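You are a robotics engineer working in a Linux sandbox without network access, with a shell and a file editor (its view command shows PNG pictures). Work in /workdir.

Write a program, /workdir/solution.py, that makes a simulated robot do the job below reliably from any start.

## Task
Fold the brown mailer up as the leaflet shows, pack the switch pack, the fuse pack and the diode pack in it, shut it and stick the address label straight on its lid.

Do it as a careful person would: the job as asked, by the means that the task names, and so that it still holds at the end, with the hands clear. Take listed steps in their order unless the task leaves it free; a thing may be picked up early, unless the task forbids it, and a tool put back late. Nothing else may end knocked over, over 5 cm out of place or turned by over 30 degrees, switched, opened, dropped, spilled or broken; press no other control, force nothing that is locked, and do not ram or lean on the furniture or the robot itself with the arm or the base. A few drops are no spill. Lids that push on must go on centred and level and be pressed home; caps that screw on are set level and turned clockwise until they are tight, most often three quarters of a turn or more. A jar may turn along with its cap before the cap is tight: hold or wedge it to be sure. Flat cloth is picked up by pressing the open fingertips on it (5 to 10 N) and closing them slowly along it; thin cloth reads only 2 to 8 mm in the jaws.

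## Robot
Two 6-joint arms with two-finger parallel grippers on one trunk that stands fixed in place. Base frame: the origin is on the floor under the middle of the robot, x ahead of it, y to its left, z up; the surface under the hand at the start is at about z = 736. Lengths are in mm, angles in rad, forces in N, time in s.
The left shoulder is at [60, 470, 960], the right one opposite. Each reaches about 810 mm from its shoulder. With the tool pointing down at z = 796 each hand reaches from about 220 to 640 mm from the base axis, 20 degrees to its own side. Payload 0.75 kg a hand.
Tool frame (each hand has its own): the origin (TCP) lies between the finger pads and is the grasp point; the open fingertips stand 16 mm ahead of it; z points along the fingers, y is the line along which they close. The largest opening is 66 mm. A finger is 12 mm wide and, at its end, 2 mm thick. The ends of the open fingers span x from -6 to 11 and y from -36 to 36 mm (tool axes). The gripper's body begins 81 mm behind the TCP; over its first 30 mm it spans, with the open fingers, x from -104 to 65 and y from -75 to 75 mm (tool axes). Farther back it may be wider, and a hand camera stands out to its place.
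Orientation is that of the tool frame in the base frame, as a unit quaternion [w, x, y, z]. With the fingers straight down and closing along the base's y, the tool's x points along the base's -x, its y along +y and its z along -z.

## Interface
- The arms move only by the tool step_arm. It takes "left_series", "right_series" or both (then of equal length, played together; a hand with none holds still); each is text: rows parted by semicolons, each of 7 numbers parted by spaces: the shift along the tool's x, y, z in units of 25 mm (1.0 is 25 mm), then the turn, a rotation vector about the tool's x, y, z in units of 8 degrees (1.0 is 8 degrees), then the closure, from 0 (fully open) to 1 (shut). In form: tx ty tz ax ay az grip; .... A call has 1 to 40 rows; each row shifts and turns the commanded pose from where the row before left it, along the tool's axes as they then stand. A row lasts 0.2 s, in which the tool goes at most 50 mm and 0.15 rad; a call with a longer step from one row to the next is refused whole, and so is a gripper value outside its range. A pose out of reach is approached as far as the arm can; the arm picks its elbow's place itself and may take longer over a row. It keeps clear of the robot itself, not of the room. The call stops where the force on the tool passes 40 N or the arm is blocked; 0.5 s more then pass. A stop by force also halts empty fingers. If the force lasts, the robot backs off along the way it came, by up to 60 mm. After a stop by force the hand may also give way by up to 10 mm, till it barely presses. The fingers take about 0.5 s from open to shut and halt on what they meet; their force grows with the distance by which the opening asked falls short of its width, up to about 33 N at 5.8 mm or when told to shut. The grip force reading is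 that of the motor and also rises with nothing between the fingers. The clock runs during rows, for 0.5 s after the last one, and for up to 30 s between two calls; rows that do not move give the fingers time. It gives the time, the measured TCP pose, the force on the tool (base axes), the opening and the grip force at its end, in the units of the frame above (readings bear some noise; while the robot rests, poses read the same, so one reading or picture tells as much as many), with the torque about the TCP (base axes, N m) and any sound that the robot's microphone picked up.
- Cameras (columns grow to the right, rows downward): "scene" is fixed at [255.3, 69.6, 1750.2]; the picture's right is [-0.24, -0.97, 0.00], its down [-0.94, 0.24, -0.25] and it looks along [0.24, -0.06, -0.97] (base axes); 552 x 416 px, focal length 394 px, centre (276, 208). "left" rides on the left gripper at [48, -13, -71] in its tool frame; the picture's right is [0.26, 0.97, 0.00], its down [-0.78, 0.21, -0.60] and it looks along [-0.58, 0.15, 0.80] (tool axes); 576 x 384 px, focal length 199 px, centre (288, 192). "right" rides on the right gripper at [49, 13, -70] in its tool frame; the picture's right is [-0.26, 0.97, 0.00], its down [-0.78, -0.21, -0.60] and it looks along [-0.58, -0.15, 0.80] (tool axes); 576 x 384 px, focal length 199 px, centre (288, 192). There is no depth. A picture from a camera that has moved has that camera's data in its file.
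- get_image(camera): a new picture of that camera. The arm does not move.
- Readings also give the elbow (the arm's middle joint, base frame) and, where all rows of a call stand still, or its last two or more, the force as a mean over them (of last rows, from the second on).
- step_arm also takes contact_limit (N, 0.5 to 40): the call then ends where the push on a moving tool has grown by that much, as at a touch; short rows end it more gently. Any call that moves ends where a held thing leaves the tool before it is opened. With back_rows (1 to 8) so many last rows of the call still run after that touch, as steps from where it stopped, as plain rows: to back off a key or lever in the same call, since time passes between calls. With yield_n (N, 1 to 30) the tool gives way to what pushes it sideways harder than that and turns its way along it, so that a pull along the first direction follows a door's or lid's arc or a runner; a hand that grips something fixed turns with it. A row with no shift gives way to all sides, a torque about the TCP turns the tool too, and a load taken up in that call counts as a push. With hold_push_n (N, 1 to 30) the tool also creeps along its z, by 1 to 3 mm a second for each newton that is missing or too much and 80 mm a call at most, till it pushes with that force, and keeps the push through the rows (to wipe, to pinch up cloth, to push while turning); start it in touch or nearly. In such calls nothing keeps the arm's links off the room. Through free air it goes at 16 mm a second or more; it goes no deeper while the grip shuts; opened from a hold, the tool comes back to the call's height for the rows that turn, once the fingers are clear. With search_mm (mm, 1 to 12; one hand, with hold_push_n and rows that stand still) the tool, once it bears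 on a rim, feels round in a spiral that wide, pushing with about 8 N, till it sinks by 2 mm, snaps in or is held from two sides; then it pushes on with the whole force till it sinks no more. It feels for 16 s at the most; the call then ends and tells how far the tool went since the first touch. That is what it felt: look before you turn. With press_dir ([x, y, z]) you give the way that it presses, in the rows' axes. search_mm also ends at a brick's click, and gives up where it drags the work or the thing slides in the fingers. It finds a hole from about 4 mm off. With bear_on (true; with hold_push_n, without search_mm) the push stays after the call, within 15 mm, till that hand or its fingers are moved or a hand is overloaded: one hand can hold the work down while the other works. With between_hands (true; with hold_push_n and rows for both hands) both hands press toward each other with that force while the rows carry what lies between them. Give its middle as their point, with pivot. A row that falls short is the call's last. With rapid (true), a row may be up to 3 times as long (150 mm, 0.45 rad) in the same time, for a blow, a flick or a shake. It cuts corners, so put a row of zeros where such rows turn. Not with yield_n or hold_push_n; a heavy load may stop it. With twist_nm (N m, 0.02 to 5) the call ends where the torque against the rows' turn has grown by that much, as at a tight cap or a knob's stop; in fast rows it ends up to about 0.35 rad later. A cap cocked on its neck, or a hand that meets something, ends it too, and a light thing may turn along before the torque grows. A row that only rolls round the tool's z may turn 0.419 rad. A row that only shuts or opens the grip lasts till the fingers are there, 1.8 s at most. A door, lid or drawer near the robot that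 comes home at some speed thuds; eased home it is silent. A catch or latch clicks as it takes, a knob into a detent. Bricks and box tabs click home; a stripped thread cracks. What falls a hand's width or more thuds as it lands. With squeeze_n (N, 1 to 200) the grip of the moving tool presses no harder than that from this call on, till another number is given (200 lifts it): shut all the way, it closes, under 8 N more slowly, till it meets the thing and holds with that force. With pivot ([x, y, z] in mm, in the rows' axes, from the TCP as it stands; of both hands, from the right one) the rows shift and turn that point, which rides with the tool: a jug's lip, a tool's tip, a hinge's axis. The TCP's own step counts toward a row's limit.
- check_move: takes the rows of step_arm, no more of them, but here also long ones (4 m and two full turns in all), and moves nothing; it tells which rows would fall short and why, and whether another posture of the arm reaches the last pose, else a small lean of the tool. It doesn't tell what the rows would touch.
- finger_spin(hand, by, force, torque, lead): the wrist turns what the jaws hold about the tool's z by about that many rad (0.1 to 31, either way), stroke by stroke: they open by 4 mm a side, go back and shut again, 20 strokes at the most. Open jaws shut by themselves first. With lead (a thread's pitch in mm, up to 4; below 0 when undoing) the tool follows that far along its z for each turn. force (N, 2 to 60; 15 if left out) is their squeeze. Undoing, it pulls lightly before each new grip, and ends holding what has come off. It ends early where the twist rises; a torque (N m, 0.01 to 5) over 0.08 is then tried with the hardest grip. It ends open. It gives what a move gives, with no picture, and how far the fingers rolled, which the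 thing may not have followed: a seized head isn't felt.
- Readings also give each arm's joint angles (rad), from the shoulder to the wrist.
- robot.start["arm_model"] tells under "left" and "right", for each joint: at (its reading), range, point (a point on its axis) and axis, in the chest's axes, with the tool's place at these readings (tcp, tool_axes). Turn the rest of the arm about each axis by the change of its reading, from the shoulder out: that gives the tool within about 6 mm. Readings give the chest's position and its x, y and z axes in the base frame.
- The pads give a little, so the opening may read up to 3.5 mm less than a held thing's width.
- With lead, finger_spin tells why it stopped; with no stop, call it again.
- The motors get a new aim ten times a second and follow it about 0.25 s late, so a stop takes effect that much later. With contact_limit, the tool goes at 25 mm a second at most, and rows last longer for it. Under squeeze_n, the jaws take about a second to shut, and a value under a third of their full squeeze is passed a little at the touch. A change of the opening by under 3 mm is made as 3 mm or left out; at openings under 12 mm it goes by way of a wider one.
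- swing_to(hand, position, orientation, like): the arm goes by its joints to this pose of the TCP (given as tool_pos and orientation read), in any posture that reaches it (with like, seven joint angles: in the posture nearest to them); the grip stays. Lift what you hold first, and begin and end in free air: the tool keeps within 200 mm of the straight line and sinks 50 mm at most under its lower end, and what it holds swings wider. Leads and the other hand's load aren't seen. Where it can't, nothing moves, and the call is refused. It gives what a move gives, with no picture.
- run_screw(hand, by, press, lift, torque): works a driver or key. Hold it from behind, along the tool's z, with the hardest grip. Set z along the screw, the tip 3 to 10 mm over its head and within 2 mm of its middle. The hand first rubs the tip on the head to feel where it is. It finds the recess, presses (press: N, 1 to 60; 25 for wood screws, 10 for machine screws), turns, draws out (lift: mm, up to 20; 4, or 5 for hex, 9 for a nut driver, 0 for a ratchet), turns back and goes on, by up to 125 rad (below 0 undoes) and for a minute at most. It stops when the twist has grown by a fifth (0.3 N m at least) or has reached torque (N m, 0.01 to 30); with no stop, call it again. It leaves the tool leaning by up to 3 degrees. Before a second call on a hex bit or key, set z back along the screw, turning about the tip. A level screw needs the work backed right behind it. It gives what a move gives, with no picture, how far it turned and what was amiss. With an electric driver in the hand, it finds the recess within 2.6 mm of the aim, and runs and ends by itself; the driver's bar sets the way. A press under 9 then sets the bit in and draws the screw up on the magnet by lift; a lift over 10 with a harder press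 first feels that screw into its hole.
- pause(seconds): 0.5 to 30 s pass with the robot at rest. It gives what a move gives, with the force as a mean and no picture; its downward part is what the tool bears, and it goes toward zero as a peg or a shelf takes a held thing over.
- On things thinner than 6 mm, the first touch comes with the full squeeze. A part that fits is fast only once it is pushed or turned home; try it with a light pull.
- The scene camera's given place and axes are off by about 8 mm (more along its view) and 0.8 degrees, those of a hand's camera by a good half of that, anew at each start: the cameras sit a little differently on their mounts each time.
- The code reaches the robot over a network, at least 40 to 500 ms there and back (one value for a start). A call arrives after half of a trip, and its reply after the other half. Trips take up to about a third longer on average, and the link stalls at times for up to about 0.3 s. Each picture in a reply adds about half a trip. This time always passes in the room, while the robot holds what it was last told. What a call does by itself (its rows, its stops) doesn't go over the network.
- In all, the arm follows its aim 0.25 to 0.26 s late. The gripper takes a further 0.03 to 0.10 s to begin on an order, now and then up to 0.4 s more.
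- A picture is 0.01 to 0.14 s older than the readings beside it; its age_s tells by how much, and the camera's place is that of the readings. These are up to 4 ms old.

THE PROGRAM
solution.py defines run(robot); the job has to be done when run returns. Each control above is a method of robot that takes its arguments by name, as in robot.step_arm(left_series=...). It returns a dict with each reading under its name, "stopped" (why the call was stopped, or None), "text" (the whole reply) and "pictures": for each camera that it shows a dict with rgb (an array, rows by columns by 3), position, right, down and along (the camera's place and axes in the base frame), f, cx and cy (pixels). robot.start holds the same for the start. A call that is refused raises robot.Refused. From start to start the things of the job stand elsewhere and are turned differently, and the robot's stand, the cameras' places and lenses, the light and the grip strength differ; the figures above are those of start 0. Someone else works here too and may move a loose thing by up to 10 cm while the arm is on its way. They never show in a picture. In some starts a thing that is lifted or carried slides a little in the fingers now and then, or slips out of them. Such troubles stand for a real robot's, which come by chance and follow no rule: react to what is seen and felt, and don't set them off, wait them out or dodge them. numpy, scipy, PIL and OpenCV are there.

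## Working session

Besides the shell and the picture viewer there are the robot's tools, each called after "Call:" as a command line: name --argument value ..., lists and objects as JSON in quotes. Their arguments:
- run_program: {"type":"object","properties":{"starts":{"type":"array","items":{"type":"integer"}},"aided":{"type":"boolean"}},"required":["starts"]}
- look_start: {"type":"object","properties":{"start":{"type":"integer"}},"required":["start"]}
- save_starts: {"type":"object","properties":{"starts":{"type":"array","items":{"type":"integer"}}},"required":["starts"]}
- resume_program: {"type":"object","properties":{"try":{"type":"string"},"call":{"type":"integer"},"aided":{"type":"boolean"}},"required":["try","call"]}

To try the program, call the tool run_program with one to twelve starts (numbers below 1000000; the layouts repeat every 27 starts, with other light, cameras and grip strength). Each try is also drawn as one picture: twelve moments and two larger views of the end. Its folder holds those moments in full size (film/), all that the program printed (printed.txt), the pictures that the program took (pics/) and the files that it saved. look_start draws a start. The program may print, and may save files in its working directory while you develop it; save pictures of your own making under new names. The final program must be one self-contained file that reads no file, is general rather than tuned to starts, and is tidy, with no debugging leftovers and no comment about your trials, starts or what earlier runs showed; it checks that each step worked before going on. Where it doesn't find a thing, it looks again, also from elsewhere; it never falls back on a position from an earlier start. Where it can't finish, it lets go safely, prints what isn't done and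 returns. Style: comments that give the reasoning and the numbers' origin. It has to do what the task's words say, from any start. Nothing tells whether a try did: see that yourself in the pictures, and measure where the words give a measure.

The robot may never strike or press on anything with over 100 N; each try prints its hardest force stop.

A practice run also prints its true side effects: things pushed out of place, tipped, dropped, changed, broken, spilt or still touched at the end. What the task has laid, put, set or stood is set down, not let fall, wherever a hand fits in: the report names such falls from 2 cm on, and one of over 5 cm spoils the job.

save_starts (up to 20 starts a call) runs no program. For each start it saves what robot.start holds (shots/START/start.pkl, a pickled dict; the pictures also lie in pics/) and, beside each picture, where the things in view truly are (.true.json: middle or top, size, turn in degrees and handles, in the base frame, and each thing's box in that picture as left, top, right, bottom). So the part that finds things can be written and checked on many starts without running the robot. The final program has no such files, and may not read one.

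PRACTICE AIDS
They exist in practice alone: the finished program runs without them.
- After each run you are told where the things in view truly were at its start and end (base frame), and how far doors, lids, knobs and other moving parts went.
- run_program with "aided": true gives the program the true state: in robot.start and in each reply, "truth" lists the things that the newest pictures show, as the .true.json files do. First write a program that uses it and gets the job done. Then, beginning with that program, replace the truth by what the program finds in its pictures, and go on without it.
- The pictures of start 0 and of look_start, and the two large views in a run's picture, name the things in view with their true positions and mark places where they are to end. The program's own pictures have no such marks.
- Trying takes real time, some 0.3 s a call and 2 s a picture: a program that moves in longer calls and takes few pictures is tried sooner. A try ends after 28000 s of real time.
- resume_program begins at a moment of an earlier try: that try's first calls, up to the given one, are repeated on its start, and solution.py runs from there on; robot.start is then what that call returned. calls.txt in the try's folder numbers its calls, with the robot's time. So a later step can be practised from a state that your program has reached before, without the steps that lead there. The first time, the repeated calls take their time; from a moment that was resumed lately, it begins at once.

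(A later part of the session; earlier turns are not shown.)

View /workdir/v/fs224.png

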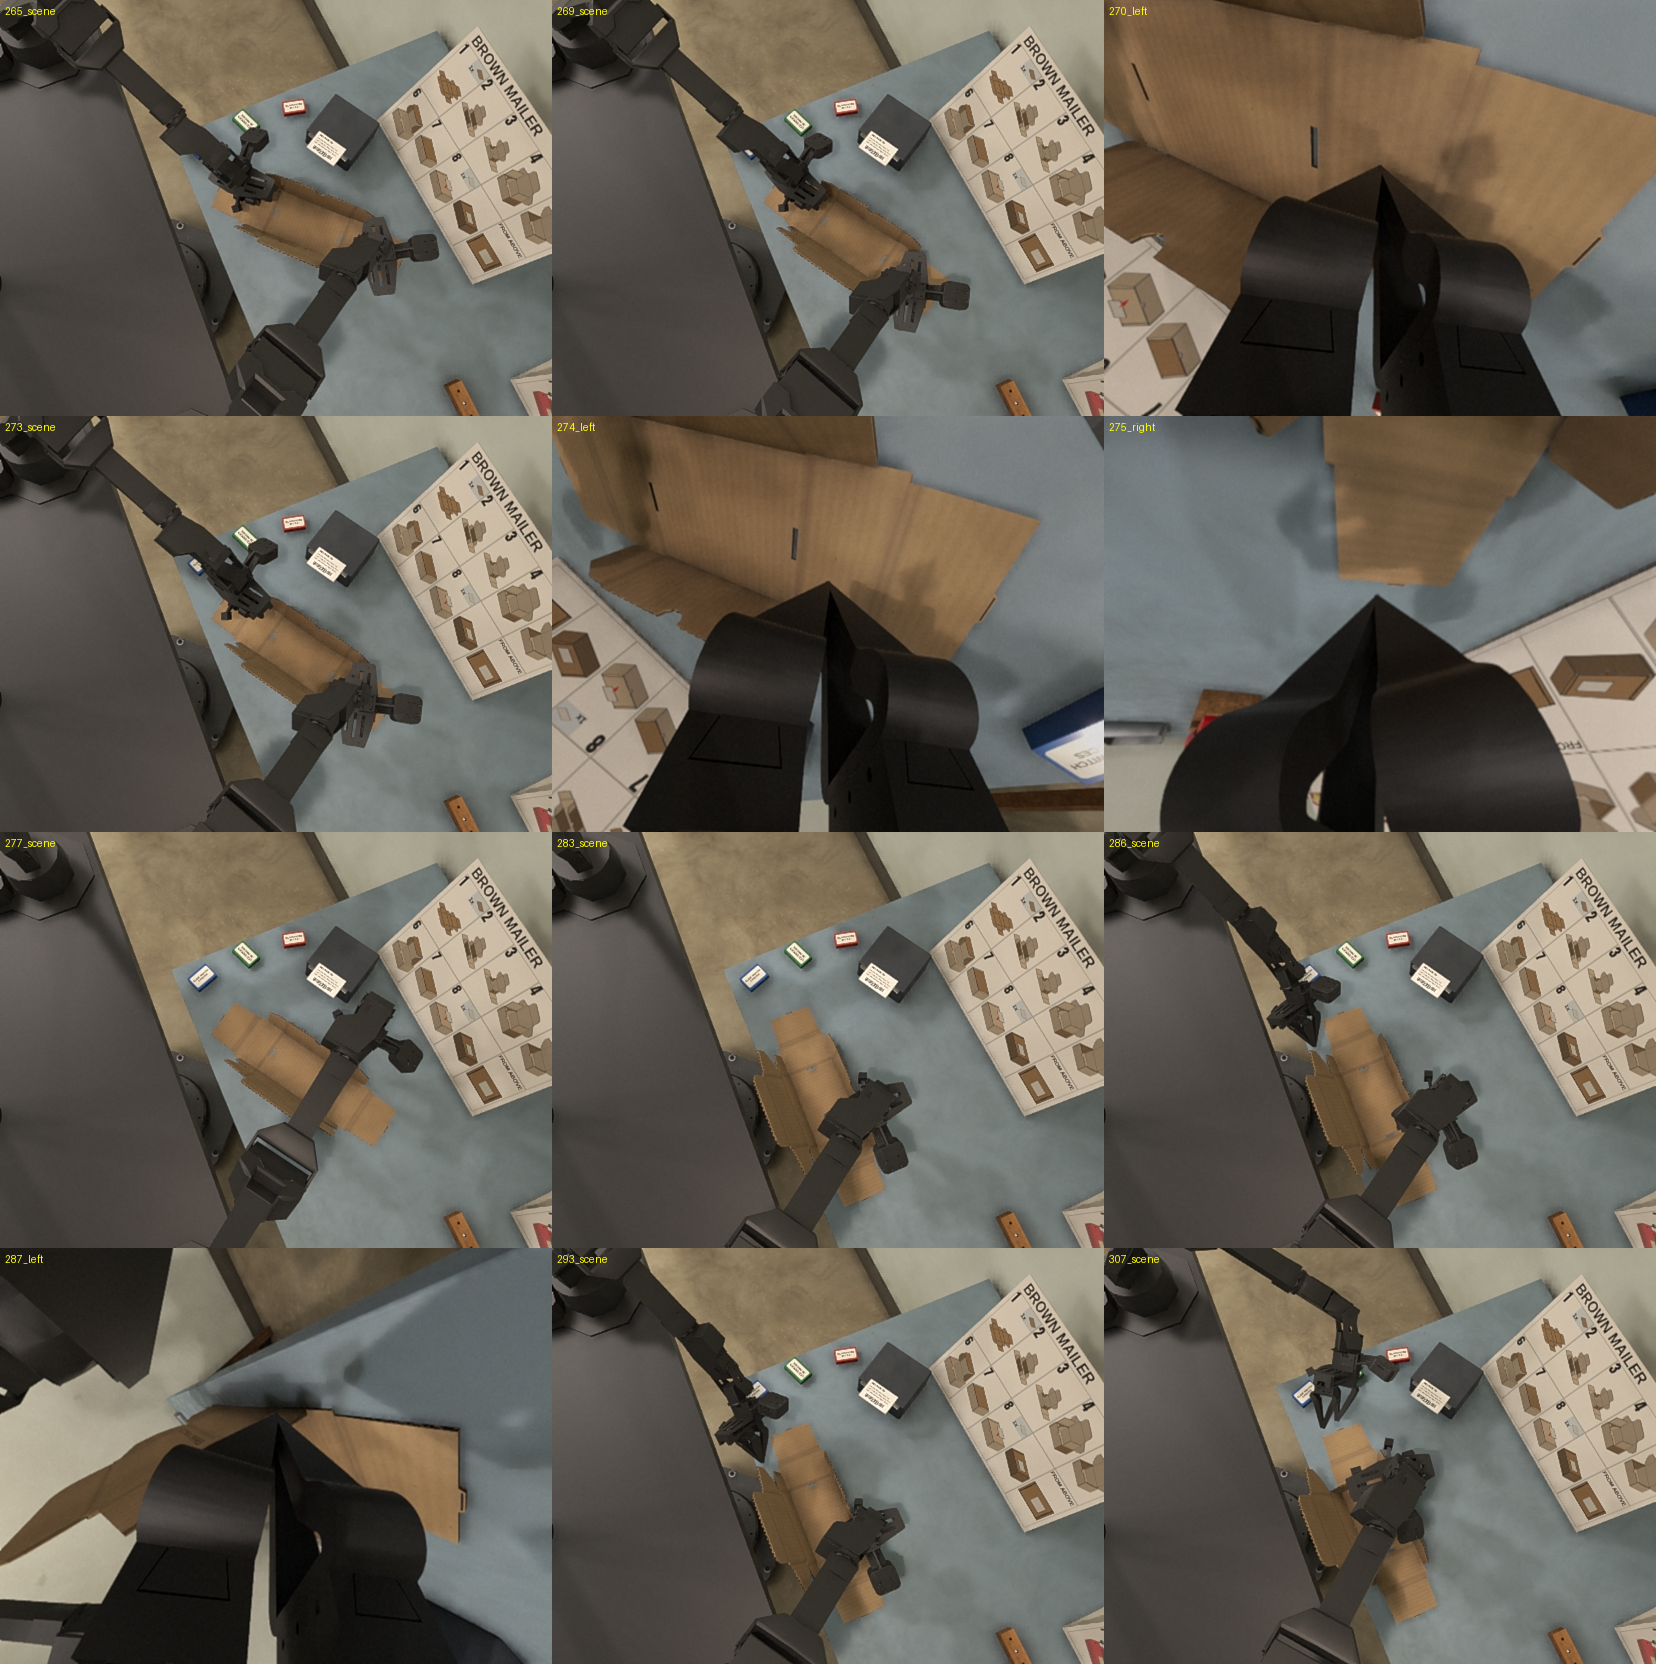

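```bash
cd /workdir && cmp solution.py /tmp/final_163.py && cp solution.py /workdir/v/final_163.py && cat > solution.py <<'E'
def run(robot):
    print(robot.start['text'][:1500])
    for t in robot.start.get('truth', [])[:0]:
        print(t)
E
sed -n 585,640p /tmp/final_163.py; sed -n 1490,1575p /tmp/final_163.py
```

```text
        for arm in self.arms:
            # The pads give, so the opening may read 3.5 mm less than the load's width.
            if arm.load and arm.reading('gripper_width') < arm.load.width - 5:
                name, arm.load, self.squeeze = arm.load.name, None, FULL_SQUEEZE
                raise Setback(f'the {name} is not in the hand')

    def play(self, commands):
        """Send commands, each a pose and an opening for either arm, as rows that are short enough."""
        while commands:
            series, sources = ([], []), []
            while commands and len(sources) < CALL_ROWS:
                sources.append(commands)
                steps = np.array([twist_of(inverse(arm.sent) @ pose) for arm, (pose, _) in zip(self.arms, commands[0])])
                parts = int(max(norm(steps[:, :3]).max() / ROW_TURN, norm(steps[:, 3:]).max() / ROW_SHIFT)) + 1
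                for arm, step, (_, gap), rows in zip(self.arms, steps / parts, commands[0], series):
                    numbers = (*step[3:] / 25, *np.degrees(step[:3]) / 8, np.clip(1 - gap / OPEN, 0, 1))
                    rows.append(' '.join(f'{number:.6f}' for number in numbers))
                    arm.sent = arm.sent @ nudge(step)
                commands = commands[1:] if parts == 1 else commands
            reply = self.robot.step_arm(left_series=';'.join(series[0]), right_series=';'.join(series[1]),
                                        squeeze_n=self.squeeze)
            self.take(reply)
            if reply['stopped'] or 'out of reach' in reply['text']:
                self.resynchronise()
                # Card that brushes both fingers counts as a thing held and lost; the move can go on from there.
                brushed = re.search(r'row (\d+).*held thing left', reply['stopped'] or '')
                if not brushed:
                    for arm in self.arms:
                        arm.restart()
                    raise Setback(f"a move was cut short ({str(reply['stopped'] or 'out of reach')[:60]})")
                commands = sources[:int(brushed[1])][-1]

    def resynchronise(self):
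        """Rows are relative, so the commanded pose has to be known.  A swing to where the tool is sets it."""
        for arm in self.arms:
            arm.sent = arm.reported()
            try:
                self.take(self.robot.swing_to(
                    hand=arm.name, position=arm.sent[:3, 3].tolist(), like=arm.reading('joint angles').tolist(),
                    orientation=np.roll(Rotation.from_matrix(arm.sent[:3, :3]).as_quat(), 1).tolist()))
            except self.robot.Refused:
                pass

    def settle(self, *arms, within=0.8):
        """In free air: correct what friction has left of the last move."""
        # An error is put down partly to a bias and partly to the friction, of which a short jerk meets less.
        trims = {arm: (arm.trim.copy(), -0.15 * arm.friction) for arm in arms}
        for to_bias, to_friction in [(0.5, 0)] + 5 * [(0.3, 0.3)]:
            paths = []
            for arm, (bias, friction) in trims.items():
                goal, now = arm.q, arm.joints()
                if norm(apply(arm.tool(now), TIP) - apply(arm.tool(goal), TIP)) > within:
                    # Joints within a count of their encoders are left alone.  About half of an error is chance.
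                    off = (goal - now) * (abs(goal - now) > [0.0012, 0.0012, 0.0015, 0.004, 0.003, 0.01])
                    bias += to_bias * off
                    friction += to_friction * off * arm.sense
        def key(angle, off=0.0, out=True):
            bent, share = shape.bent({hinge: angle}), (angle - now) / (goal - now)
            frame = bent.frame[name]
            axes = turn(X, ways.follow * min(haste * share, 1)) @ ways.axes
            slid = min(1.5 * share, 1) if out else 1
            point = apply(frame, ways.spot + slid * slide - (off + FINGER_TAPER * heel) * ahead)
            return Key(touching(axes, 1, 0, point, rotate(frame, ahead)) @ shift(heel * Z), 0, bent, rubbing,
                       push=force * share * (not off) * rotate(frame, ahead))

        arc = [key(angle) for angle in np.linspace(now, goal, 9)[1:]]
        home = [key(angle, out=False) for angle in np.linspace(goal, rest, 4)[1:-1]] + [key(rest, 6, False)]
        return [backed_off(key(now, 20), 40), key(now, 6), *arc[:-1], arc[-1]._replace(wait=dwell), *home,
                backed_off(home[-1])]

    return Stroke(shape, ways, keys_for, variants)


def pinching(shape, name, spots, goals=(), dwell=0.0, rubbing=(), push=NO_PUSH, upright=()):
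    """Take a flap by its faces, lead it through these goals, dwelling at the last but one, and let go.
    No second hand is needed: the table takes the hinge's moment under the rest of the blank."""
    def keys_for(shape, ways):
        def key(bent, gap=0.0, **more):
            return Key(bent.frame[name] @ placed(ways.axes, TIP, ways.spot), gap, bent, (name, *rubbing), **more)

        # The hand cannot lie flatter than 38 degrees; a lower flap is scooped up by the closing fingers.
        lack = max(38 - shape.slope(name), 0)
        held = shape.bent({name: shape.angles[name] + lack})
        keys = [key(held, min(32 + 1.6 * lack, OPEN))._replace(shape=shape, touching=()),
                key(held.bent(upright), speed=30, wait=1.0, push=push)]
        for goal in goals:
            if goal is goals[-1]:
                keys[-1] = keys[-1]._replace(wait=keys[-1].wait + dwell)
            keys += map(key, on_the_way(keys[-1].shape, [goal])[1:])
        keys.append(key(keys[-1].shape, 36 if goals else keys[0].gap, wait=0.6))
        return [backed_off(keys[0], 40, 5), *keys, backed_off(keys[-1], 40, 5)]

    return Stroke(shape, astride(name, spots, np.arange(-50, 51, 12.5)), keys_for)


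def handles(shape):
    """The pinches by which the mailer can be towed."""
    grips = [(['front wall'], 42, (-55, -28, 28, 55), MID)]
    for side in SIDES:
        if shape.locked(side):
            grips.append((side_panels(side) + ears_of(side), 49, (-25, -12, 12, 25), 4.8))
        elif shape.slope(f'{side} outer wall') < 10:
            grips.append(([f'{side} inner wall'], 42, (-28, 0, 28), MID))
    # Friction in its hinge leaves the front wall the more upright, the more it was held so.
    upright = {'front wall': 88} if shape.angles['front wall'] > 60 else {}
    return [pinching(shape, name, spots_on(name, *place), rubbing=layers, upright=upright)
            for (name, *layers), *place in grips if shape.slope(name) > 16]


# ---------------------------------------------------------------------------
# Planning: which arm, which way, and where the mailer has to lie for it
# ---------------------------------------------------------------------------
# A task is one stroke, or two for the two hands (the second mostly holds the
# mailer down).  A station is a pose of the mailer on the table.

# mismatch tells from the two hands' spots what it costs to use them together.
# lift is how far the holding hand raises its part of the mailer while the other gets underneath.
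Task = namedtuple('Task', 'strokes mismatch lift', defaults=(lambda a, b: 0, 0))
# anchor is the frame in which the stroke is told, if that is not the mailer's.
Part = namedtuple('Part', 'arm stroke way anchor', defaults=[None])
# The crowding up to which a station is aimed at, and up to which it will do once the mailer has got near it.
ROOMY, CRAMPED = 0.95, 1.16


def no_nearer_than(distance):
    return lambda a, b: np.where(norm(a - b) > distance, 0, np.inf)


def way_costs(room, arm, stroke, stations):
    """How awkward each way of the stroke is for the arm, by station and way; inf if it cannot be done."""
    wrists = np.array([apply(key.tool, -HAND * Z) for key in stroke.keys], np.float32)
    shoulders = apply(inverse(stations), arm.shoulder).astype(np.float32)
    station, way = np.nonzero(np.all([norm(w - shoulders[:, None]) < 598 for w in wrists], 0))
    strain, before = np.zeros(len(way)), None
    balls = SPARSE[4 * stroke.picking:]  # to pick a thing up, the fingers have to come near it
    for key in stroke.keys:
        tool = stations[station] @ key.tool[way]
        q = arm.solve(tool)
        tip = apply(tool, fingertip(stroke.ways.finger[way], key.gap))
        # Each of these is 1 at its limit and 0 where there is room to spare.
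        tight = [1 - joint_margin(q) / 0.12,
                 (35 - room.clearance(moved_balls(tool, hand_balls(key.gap, balls)))) / 25,
```

Call:
resume_program --try "164_start224" --call 236 --aided true

```text
start 224: the program ran to its end; ended at 513 s after 0 calls; force stops 2, the hardest at 40 N; side effects: wp box right side is still touched; wp box left inner is still touched; picture: runs/165_start224/film.png
truly, at the start (base frame, mm): brown mailer middle [460.0, -242.0, 745.0], turned 3.0 degrees; switch pack middle [305.0, 65.0, 752.0], turned 39.0 degrees; brown mailer inside top [460.0, -238.0, 747.0], turned 3.0 degrees; fuse pack middle [399.0, 77.0, 752.0], turned 27.0 degrees; diode pack middle [413.0, 158.0, 752.0], turned 112.0 degrees; address label middle [541.0, 6.0, 819.0], turned -60.0 degrees; brown mailer left back ear middle [353.0, -167.0, 745.0], turned to 0.0 degrees (shut 90.0, open 0.0); brown mailer left lid wing middle [356.0, -84.0, 745.0], turned to 0.0 degrees (shut 90.0, open 0.0); brown mailer left wall top middle [311.0, -251.0, 745.0], turned to -0.0 degrees (shut 90.0, open 0.0); brown mailer left outer wall middle [346.0, -249.0, 745.0], turned to -0.0 degrees (shut 90.0, open 0.0); brown mailer left inner wall middle [277.0, -253.0, 745.0], turned to -0.0 degrees (shut 90.0, open 0.0); brown mailer back wall middle [456.0, -159.0, 745.0], turned to -0.0 degrees (shut 90.0, open 0.0); brown mailer lid middle [451.0, -78.0, 745.0], turned to -0.0 degrees (shut 90.0, open 0.0); brown mailer left front ear middle [363.0, -330.0, 745.0], turned to -0.0 degrees (shut 90.0, open 0.0); brown mailer tuck flap middle [446.0, -1.0, 745.0], turned to -0.0 degrees (shut 90.0, open 0.0); brown mailer front wall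 middle [465.0, -325.0, 745.0], turned to 0.0 degrees (shut 90.0, open 0.0)
truly, at the end (base frame, mm): brown mailer middle [449.0, -119.0, 746.0], turned 134.0 degrees; switch pack middle [299.0, 143.0, 752.0], turned 21.0 degrees; brown mailer inside top [446.0, -122.0, 747.0], turned 134.0 degrees; fuse pack middle [530.0, 150.0, 752.0], turned -13.0 degrees; diode pack middle [413.0, 158.0, 752.0], turned 112.0 degrees; address label middle [541.0, 6.0, 819.0], turned -60.0 degrees; brown mailer right outer wall middle [368.0, -37.0, 745.0], turned to -0.0 degrees (shut 90.0, open 0.0); brown mailer left inner wall middle [577.0, -251.0, 745.0], turned to 0.1 degrees (shut 90.0, open 0.0); brown mailer right wall top middle [344.0, -12.0, 745.0], turned to 0.2 degrees (shut 90.0, open 0.0); brown mailer left wall top middle [553.0, -226.0, 745.0], turned to -0.1 degrees (shut 90.0, open 0.0); brown mailer right front ear middle [418.0, -6.0, 775.0], turned to -1.3 degrees (shut 90.0, open 0.0); brown mailer right inner wall middle [320.0, 13.0, 746.0], turned to 0.0 degrees (shut 90.0, open 0.0); brown mailer right back ear middle [334.0, -87.0, 774.0], turned to -0.9 degrees (shut 90.0, open 0.0); brown mailer left outer wall middle [529.0, -201.0, 745.0], turned to -0.0 degrees (shut 90.0, open 0.0); brown mailer left back ear middle [477.0, -234.0, 774.0], turned to -0.9 degrees (shut 90.0, open 0.0); brown mailer left front ear middle [561.0, -153.0, 775.0], turned to -1.3 degrees (shut 90.0, open 0.0)
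truly, parts that move: brown mailer left back ear turns from 90 (shut) to 0 (open) degrees: 0 at the start, -0.9 to 0 on the way, -0.9 at the end; brown mailer left lid wing turns from 90 (shut) to 0 (open) degrees: 0 at the start, 0 to 0 on the way, 0 at the end; brown mailer left wall top turns from 90 (shut) to 0 (open) degrees: -0 at the start, -0.1 to 0.1 on the way, -0.1 at the end; brown mailer left outer wall turns from 90 (shut) to 0 (open) degrees: -0 at the start, -0 to 1 on the way, -0 at the end; brown mailer left inner wall turns from 90 (shut) to 0 (open) degrees: -0 at the start, -0 to 0.1 on the way, 0.1 at the end; brown mailer back wall turns from 90 (shut) to 0 (open) degrees: -0 at the start, -0 to 139.3 on the way, 75.6 at the end; brown mailer lid turns from 90 (shut) to 0 (open) degrees: -0 at the start, -0 to 7.7 on the way, 0.5 at the end; brown mailer left front ear turns from 90 (shut) to 0 (open) degrees: -0 at the start, -2.3 to -0 on the way, -1.3 at the end
time: 513.0
left_tool_pos: [362.6, -36.8, 762.3]
left_orientation: [0.084, -0.334, 0.921, -0.184]
left_wrist_force: [9.2, -19.8, 10.0]
left_ft_torque: [0.14, 0.09, 0.07]
left_gripper_width: 0.0
left_grip_force: 25.8
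left_joint angles: [1.068, 0.85, 0.0, 1.312, -0.192, 0.592, 1.901]
left_elbow: [187.2, 237.8, 1113.2]
right_tool_pos: [567.3, -256.0, 765.9]
right_orientation: [0.184, 0.131, 0.973, -0.036]
right_wrist_force: [16.1, 9.9, 9.7]
right_ft_torque: [0.0, 0.23, -0.13]
right_gripper_width: 0.0
right_grip_force: 25.9
right_joint angles: [0.497, 0.792, 0.0, 1.408, -0.421, 0.723, 1.052]
right_elbow: [284.2, -347.9, 1128.1]
left joints allow a turn about the tool's z of: [4.887, -1.047]
right joints allow a turn about the tool's z of: [1.92, -4.014]
chest position: [-0.3, -0.1, 959.9]
chest axes: [[1.0, 0.0, 0.0002], [0.0, 1.0, -0.0001], [-0.0002, 0.0001, 1.0]]
stops so far: 2, the hardest at 40 N
```

Call:
resume_program --try "164_start224" --call 240 --aided true

```text
start 224: the program ran to its end; ended at 516 s after 0 calls; force stops 0; side effects: wp box right side is still touched; wp box left inner is still touched; picture: runs/166_start224/film.png
truly, at the start (base frame, mm): brown mailer middle [460.0, -242.0, 745.0], turned 3.0 degrees; switch pack middle [305.0, 65.0, 752.0], turned 39.0 degrees; brown mailer inside top [460.0, -238.0, 747.0], turned 3.0 degrees; fuse pack middle [399.0, 77.0, 752.0], turned 27.0 degrees; diode pack middle [413.0, 158.0, 752.0], turned 112.0 degrees; address label middle [541.0, 6.0, 819.0], turned -60.0 degrees; brown mailer left back ear middle [353.0, -167.0, 745.0], turned to 0.0 degrees (shut 90.0, open 0.0); brown mailer left lid wing middle [356.0, -84.0, 745.0], turned to 0.0 degrees (shut 90.0, open 0.0); brown mailer left wall top middle [311.0, -251.0, 745.0], turned to -0.0 degrees (shut 90.0, open 0.0); brown mailer left outer wall middle [346.0, -249.0, 745.0], turned to -0.0 degrees (shut 90.0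, open 0.0); brown mailer left inner wall middle [277.0, -253.0, 745.0], turned to -0.0 degrees (shut 90.0, open 0.0); brown mailer back wall middle [456.0, -159.0, 745.0], turned to -0.0 degrees (shut 90.0, open 0.0); brown mailer lid middle [451.0, -78.0, 745.0], turned to -0.0 degrees (shut 90.0, open 0.0); brown mailer left front ear middle [363.0, -330.0, 745.0], turned to -0.0 degrees (shut 90.0, open 0.0); brown mailer tuck flap middle [446.0, -1.0, 745.0], turned to -0.0 degrees (shut 90.0, open 0.0); brown mailer front wall middle [465.0, -325.0, 745.0], turned to 0.0 degrees (shut 90.0, open 0.0)
truly, at the end (base frame, mm): brown mailer middle [423.0, -144.0, 746.0], turned 123.0 degrees; switch pack middle [299.0, 143.0, 752.0], turned 21.0 degrees; brown mailer inside top [420.0, -146.0, 747.0], turned 123.0 degrees; fuse pack middle [530.0, 150.0, 752.0], turned -13.0 degrees; diode pack middle [413.0, 158.0, 752.0], turned 112.0 degrees; address label middle [541.0, 6.0, 819.0], turned -60.0 degrees; brown mailer right outer wall middle [361.0, -47.0, 745.0], turned to -0.0 degrees (shut 90.0, open 0.0); brown mailer right wall top middle [343.0, -18.0, 746.0], turned to 0.2 degrees (shut 90.0, open 0.0); brown mailer left inner wall middle [522.0, -299.0, 745.0], turned to 0.1 degrees (shut 90.0, open 0.0); brown mailer left wall top middle [504.0, -270.0, 745.0], turned to -0.1 degrees (shut 90.0, open 0.0); brown mailer right front ear middle [416.0, -27.0, 775.0], turned to -1.3 degrees (shut 90.0, open 0.0); brown mailer right inner wall middle [324.0, 11.0, 746.0], turned to 0.0 degrees (shut 90.0, open 0.0); brown mailer right back ear middle [317.0, -90.0, 774.0], turned to -0.9 degrees (shut 90.0, open 0.0); brown mailer left outer wall middle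 [485.0, -241.0, 746.0], turned to -0.0 degrees (shut 90.0, open 0.0); brown mailer left back ear middle [427.0, -263.0, 774.0], turned to -0.9 degrees (shut 90.0, open 0.0); brown mailer left front ear middle [526.0, -200.0, 775.0], turned to -1.3 degrees (shut 90.0, open 0.0)
truly, parts that move: brown mailer left back ear turns from 90 (shut) to 0 (open) degrees: 0 at the start, -0.9 to 0 on the way, -0.9 at the end; brown mailer left lid wing turns from 90 (shut) to 0 (open) degrees: 0 at the start, 0 to 0 on the way, 0 at the end; brown mailer left wall top turns from 90 (shut) to 0 (open) degrees: -0 at the start, -0.1 to -0 on the way, -0.1 at the end; brown mailer left outer wall turns from 90 (shut) to 0 (open) degrees: -0 at the start, -0 to -0 on the way, -0 at the end; brown mailer left inner wall turns from 90 (shut) to 0 (open) degrees: -0 at the start, -0 to 0.1 on the way, 0.1 at the end; brown mailer back wall turns from 90 (shut) to 0 (open) degrees: -0 at the start, -0 to -0 on the way, -0 at the end; brown mailer lid turns from 90 (shut) to 0 (open) degrees: -0 at the start, -0 to -0 on the way, -0 at the end; brown mailer left front ear turns from 90 (shut) to 0 (open) degrees: -0 at the start, -1.3 to -0 on the way, -1.3 at the end
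time: 516.2
left_tool_pos: [356.4, -44.8, 761.6]
left_orientation: [0.061, -0.211, 0.958, -0.186]
left_wrist_force: [-5.8, 13.3, 9.9]
left_ft_torque: [-0.16, -0.12, 0.01]
left_gripper_width: 0.0
left_grip_force: 25.8
left_joint angles: [1.049, 0.86, 0.0, 1.29, -0.007, 0.595, 1.487]
left_elbow: [193.2, 238.8, 1110.2]
right_tool_pos: [498.1, -309.6, 766.0]
right_orientation: [0.179, 0.257, 0.948, -0.058]
right_wrist_force: [13.0, 10.8, 9.4]
right_ft_torque: [-0.01, 0.19, -0.15]
right_gripper_width: 0.0
right_grip_force: 25.9
right_joint angles: [0.49, 0.614, 0.0, 1.775, -0.571, 0.642, 1.463]
right_elbow: [256.2, -365.9, 1171.1]
left joints allow a turn about the tool's z of: [4.538, -1.571]
right joints allow a turn about the tool's z of: [1.571, -4.538]
chest position: [-0.2, 0.0, 959.9]
chest axes: [[1.0, 0.0, 0.0001], [0.0, 1.0, -0.0002], [-0.0001, 0.0002, 1.0]]
stops so far: 2, the hardest at 40 N
```

```bash
cd /workdir && cp /tmp/final_163.py solution.py && cmp solution.py runs/164_start224/solution.py && echo restored
```

```text
restored
```

```bash
cd /workdir && cat > solution.py <<'E'
def run(robot):
    print(robot.start['stopped'])
    print(robot.start['text'][:1100])
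    for c in ('scene', 'left', 'right'):
        robot.get_image(camera=c)
E
grep -n "def slide\|def drag\|def shove\|def sliding\|def tow" /tmp/final_163.py
```

```text
1653:def drag_spots(shape):
2111:    def slide(self, track):
2143:    def drag(self, parts, track):
2161:    def tow(self, parts, track):
```

Call:
resume_program --try "164_start224" --call 189 --aided true

```text
start 224: the program ran to its end; ended at 419 s after 3 calls; force stops 0; side effects: wp box right inner is still touched; wp box left side is still touched; picture: runs/167_start224/film.png
truly, at the start (base frame, mm): brown mailer middle [460.0, -242.0, 745.0], turned 3.0 degrees; switch pack middle [305.0, 65.0, 752.0], turned 39.0 degrees; brown mailer inside top [460.0, -238.0, 747.0], turned 3.0 degrees; fuse pack middle [399.0, 77.0, 752.0], turned 27.0 degrees; diode pack middle [413.0, 158.0, 752.0], turned 112.0 degrees; address label middle [541.0, 6.0, 819.0], turned -60.0 degrees; brown mailer left back ear middle [353.0, -167.0, 745.0], turned to 0.0 degrees (shut 90.0, open 0.0); brown mailer left lid wing middle [356.0, -84.0, 745.0], turned to 0.0 degrees (shut 90.0, open 0.0); brown mailer left wall top middle [311.0, -251.0, 745.0], turned to -0.0 degrees (shut 90.0, open 0.0); brown mailer left outer wall middle [346.0, -249.0, 745.0], turned to -0.0 degrees (shut 90.0, open 0.0); brown mailer left inner wall middle [277.0, -253.0, 745.0], turned to -0.0 degrees (shut 90.0, open 0.0); brown mailer back wall middle [456.0, -159.0, 745.0], turned to -0.0 degrees (shut 90.0, open 0.0); brown mailer lid middle [451.0, -78.0, 745.0], turned to -0.0 degrees (shut 90.0, open 0.0); brown mailer left front ear middle [363.0, -330.0, 745.0], turned to -0.0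 degrees (shut 90.0, open 0.0); brown mailer tuck flap middle [446.0, -1.0, 745.0], turned to -0.0 degrees (shut 90.0, open 0.0); brown mailer front wall middle [465.0, -325.0, 745.0], turned to 0.0 degrees (shut 90.0, open 0.0)
truly, at the end (base frame, mm): brown mailer middle [481.0, -121.0, 746.0], turned 140.0 degrees; switch pack middle [299.0, 143.0, 752.0], turned 21.0 degrees; fuse pack middle [530.0, 150.0, 752.0], turned -13.0 degrees; diode pack middle [413.0, 158.0, 752.0], turned 112.0 degrees; address label middle [541.0, 6.0, 819.0], turned -60.0 degrees; brown mailer left outer wall middle [569.0, -194.0, 745.0], turned to -0.0 degrees (shut 90.0, open 0.0); brown mailer right inner wall middle [340.0, -3.0, 745.0], turned to -0.0 degrees (shut 90.0, open 0.0); brown mailer right wall top middle [366.0, -25.0, 745.0], turned to 0.0 degrees (shut 90.0, open 0.0); brown mailer left wall top middle [596.0, -216.0, 745.0], turned to 0.1 degrees (shut 90.0, open 0.0); brown mailer left front ear middle [596.0, -143.0, 775.0], turned to -1.3 degrees (shut 90.0, open 0.0); brown mailer left back ear middle [523.0, -230.0, 775.0], turned to -0.9 degrees (shut 90.0, open 0.0); brown mailer right outer wall middle [392.0, -47.0, 745.0], turned to -0.0 degrees (shut 90.0, open 0.0); brown mailer left inner wall middle [622.0, -238.0, 746.0], turned to 0.0 degrees (shut 90.0, open 0.0); brown mailer right front ear middle [438.0, -11.0, 775.0], turned to -1.3 degrees (shut 90.0, open 0.0); brown mailer right back ear middle [365.0, -99.0, 775.0], turned to -0.9 degrees (shut 90.0, open 0.0); brown mailer left lid wing middle [508.0, -237.0, 856.0], turned to 0.0 degrees (shut 90.0, open 0.0)
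truly, parts that move: brown mailer left back ear turns from 90 (shut) to 0 (open) degrees: 0 at the start, -0.9 to 0 on the way, -0.9 at the end; brown mailer left lid wing turns from 90 (shut) to 0 (open) degrees: 0 at the start, 0 to 0 on the way, 0 at the end; brown mailer left wall top turns from 90 (shut) to 0 (open) degrees: -0 at the start, -0 to 0.1 on the way, 0.1 at the end; brown mailer left outer wall turns from 90 (shut) to 0 (open) degrees: -0 at the start, -0 to 1 on the way, -0 at the end; brown mailer left inner wall turns from 90 (shut) to 0 (open) degrees: -0 at the start, -0 to -0 on the way, 0 at the end; brown mailer back wall turns from 90 (shut) to 0 (open) degrees: -0 at the start, -0 to 139.3 on the way, 81.3 at the end; brown mailer lid turns from 90 (shut) to 0 (open) degrees: -0 at the start, -0 to 7.7 on the way, 1.4 at the end; brown mailer left front ear turns from 90 (shut) to 0 (open) degrees: -0 at the start, -2.3 to -0 on the way, -1.3 at the end
None
time: 418.0
left_tool_pos: [341.8, -3.5, 754.6]
left_orientation: [0.017, 0.635, 0.677, -0.372]
left_wrist_force: [4.9, -3.9, 10.2]
left_ft_torque: [-0.12, 0.41, -0.13]
left_gripper_width: 0.0
left_grip_force: 25.8
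left_joint angles: [0.782, 0.981, 0.0, 1.227, 0.897, 1.08, -1.23]
left_elbow: [261.2, 270.8, 1077.2]
right_tool_pos: [573.7, -190.3, 765.4]
right_orientation: [0.142, -0.06, 0.979, -0.134]
right_wrist_force: [7.5, 6.8, 14.6]
right_ft_torque: [-0.16, 0.37, -0.14]
right_gripper_width: 0.0
right_grip_force: 26.0
right_joint angles: [0.625, 1.011, 0.0, 0.969, -0.429, 1.1, 0.688]
right_elbow: [292.2, -302.9, 1069.1]
left joints allow a turn about the tool's z of: [1.745, -4.189]
right joints allow a turn about the tool's z of: [2.269, -3.665]
chest position: [-0.5, -0.2, 959.9]
chest axes: [[1.0, 0.0, 0.0005], [0.0, 1.0, -0.0001], [-0.0005, 0.0001, 1.0]]
```

Call:
resume_program --try "164_start224" --call 190 --aided true

```text
start 224: the program ran to its end; ended at 421 s after 3 calls; force stops 1, the hardest at 40 N; side effects: wp box left side is still touched; picture: runs/168_start224/film.png
truly, at the start (base frame, mm): brown mailer middle [460.0, -242.0, 745.0], turned 3.0 degrees; switch pack middle [305.0, 65.0, 752.0], turned 39.0 degrees; brown mailer inside top [460.0, -238.0, 747.0], turned 3.0 degrees; fuse pack middle [399.0, 77.0, 752.0], turned 27.0 degrees; diode pack middle [413.0, 158.0, 752.0], turned 112.0 degrees; address label middle [541.0, 6.0, 819.0], turned -60.0 degrees; brown mailer left back ear middle [353.0, -167.0, 745.0], turned to 0.0 degrees (shut 90.0, open 0.0); brown mailer left lid wing middle [356.0, -84.0, 745.0], turned to 0.0 degrees (shut 90.0, open 0.0); brown mailer left wall top middle [311.0, -251.0, 745.0], turned to -0.0 degrees (shut 90.0, open 0.0); brown mailer left outer wall middle [346.0, -249.0, 745.0], turned to -0.0 degrees (shut 90.0, open 0.0); brown mailer left inner wall middle [277.0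, -253.0, 745.0], turned to -0.0 degrees (shut 90.0, open 0.0); brown mailer back wall middle [456.0, -159.0, 745.0], turned to -0.0 degrees (shut 90.0, open 0.0); brown mailer lid middle [451.0, -78.0, 745.0], turned to -0.0 degrees (shut 90.0, open 0.0); brown mailer left front ear middle [363.0, -330.0, 745.0], turned to -0.0 degrees (shut 90.0, open 0.0); brown mailer tuck flap middle [446.0, -1.0, 745.0], turned to -0.0 degrees (shut 90.0, open 0.0); brown mailer front wall middle [465.0, -325.0, 745.0], turned to 0.0 degrees (shut 90.0, open 0.0)
truly, at the end (base frame, mm): brown mailer middle [480.0, -120.0, 745.0], turned 143.0 degrees; switch pack middle [299.0, 143.0, 752.0], turned 21.0 degrees; fuse pack middle [530.0, 150.0, 752.0], turned -13.0 degrees; diode pack middle [413.0, 158.0, 752.0], turned 112.0 degrees; address label middle [541.0, 6.0, 819.0], turned -60.0 degrees; brown mailer left outer wall middle [572.0, -189.0, 745.0], turned to -0.0 degrees (shut 90.0, open 0.0); brown mailer left wall top middle [600.0, -210.0, 746.0], turned to 0.1 degrees (shut 90.0, open 0.0); brown mailer right inner wall middle [332.0, -11.0, 746.0], turned to 0.0 degrees (shut 90.0, open 0.0); brown mailer left front ear middle [596.0, -136.0, 775.0], turned to -1.3 degrees (shut 90.0, open 0.0); brown mailer right wall top middle [360.0, -31.0, 746.0], turned to -0.0 degrees (shut 90.0, open 0.0); brown mailer left back ear middle [527.0, -228.0, 775.0], turned to -0.9 degrees (shut 90.0, open 0.0); brown mailer left inner wall middle [627.0, -230.0, 746.0], turned to 0.0 degrees (shut 90.0, open 0.0); brown mailer right outer wall middle [387.0, -52.0, 746.0], turned to 0.0 degrees (shut 90.0, open 0.0); brown mailer right back ear middle [363.0, -106.0,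 775.0], turned to -0.9 degrees (shut 90.0, open 0.0); brown mailer front wall middle [513.0, -75.0, 776.0], turned to 80.7 degrees (shut 90.0, open 0.0); brown mailer left lid wing middle [511.0, -237.0, 856.0], turned to 0.0 degrees (shut 90.0, open 0.0)
truly, parts that move: brown mailer left back ear turns from 90 (shut) to 0 (open) degrees: 0 at the start, -0.9 to 0 on the way, -0.9 at the end; brown mailer left lid wing turns from 90 (shut) to 0 (open) degrees: 0 at the start, 0 to 0 on the way, 0 at the end; brown mailer left wall top turns from 90 (shut) to 0 (open) degrees: -0 at the start, -0 to 0.1 on the way, 0.1 at the end; brown mailer left outer wall turns from 90 (shut) to 0 (open) degrees: -0 at the start, -0 to -0 on the way, -0 at the end; brown mailer left inner wall turns from 90 (shut) to 0 (open) degrees: -0 at the start, -0 to -0 on the way, 0 at the end; brown mailer back wall turns from 90 (shut) to 0 (open) degrees: -0 at the start, -0 to -0 on the way, -0 at the end; brown mailer lid turns from 90 (shut) to 0 (open) degrees: -0 at the start, -0 to -0 on the way, -0 at the end; brown mailer left front ear turns from 90 (shut) to 0 (open) degrees: -0 at the start, -1.3 to -0 on the way, -1.3 at the end
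stopped in row 7 (left hand): the force on the tool passed its limit at 40 N (the readings are from after the stop); the commanded pose is now the measured one
time: 420.1
left_tool_pos: [288.5, -44.4, 755.0]
left_orientation: [0.057, 0.561, 0.737, -0.373]
left_wrist_force: [-1.1, 1.4, 1.7]
left_ft_torque: [-0.07, 0.2, -0.06]
left_gripper_width: 0.0
left_grip_force: 0.0
left_joint angles: [0.925, 0.892, 0.0, 1.428, 1.093, 0.798, -1.171]
left_elbow: [223.2, 253.8, 1102.2]
right_tool_pos: [569.1, -176.8, 765.7]
right_orientation: [0.159, -0.176, 0.964, -0.116]
right_wrist_force: [1.5, 1.4, 2.1]
right_ft_torque: [0.24, -0.02, 0.11]
right_gripper_width: 0.0
right_grip_force: 26.0
right_joint angles: [0.639, 0.958, 0.0, 1.077, -0.429, 0.963, 0.499]
right_elbow: [284.2, -302.9, 1084.1]
left joints allow a turn about the tool's z of: [1.745, -4.189]
right joints allow a turn about the tool's z of: [2.443, -3.491]
chest position: [-0.2, -0.2, 959.9]
chest axes: [[1.0, -0.0001, 0.0001], [0.0001, 1.0, 0.0], [-0.0001, 0.0, 1.0]]
stops so far: 1, the hardest at 40 N
stopped in row 7 (left hand): the force on the tool passed its limit at 40 N (the readings are from after the stop); the commanded pose is now the measured one
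```

```bash
cd /workdir && cp /tmp/final_163.py solution.py && cmp solution.py runs/164_start224/solution.py && echo restored; ls runs/16[78]_start224/pics
```

```text
restored
runs/167_start224/pics:
226_scene.json
226_scene.png
227_left.json
227_left.png
228_right.json
228_right.png

runs/168_start224/pics:
228_scene.json
228_scene.png
229_left.json
229_left.png
230_right.json
230_right.png
```

```bash
cd /workdir && python3 - <<'E'
from PIL import Image
fs=['runs/167_start224/pics/226_scene.png','runs/167_start224/pics/227_left.png','runs/168_start224/pics/228_scene.png','runs/168_start224/pics/229_left.png']
out=Image.new('RGB',(1104,832))
for i,f in enumerate(fs): out.paste(Image.open(f).convert('RGB').resize((552,416)),((i%2)*552,(i//2)*416))
out.save('v/fs224b.png')
E
cmp solution.py /tmp/final_163.py && echo final-in-place
```

```text
final-in-place
```

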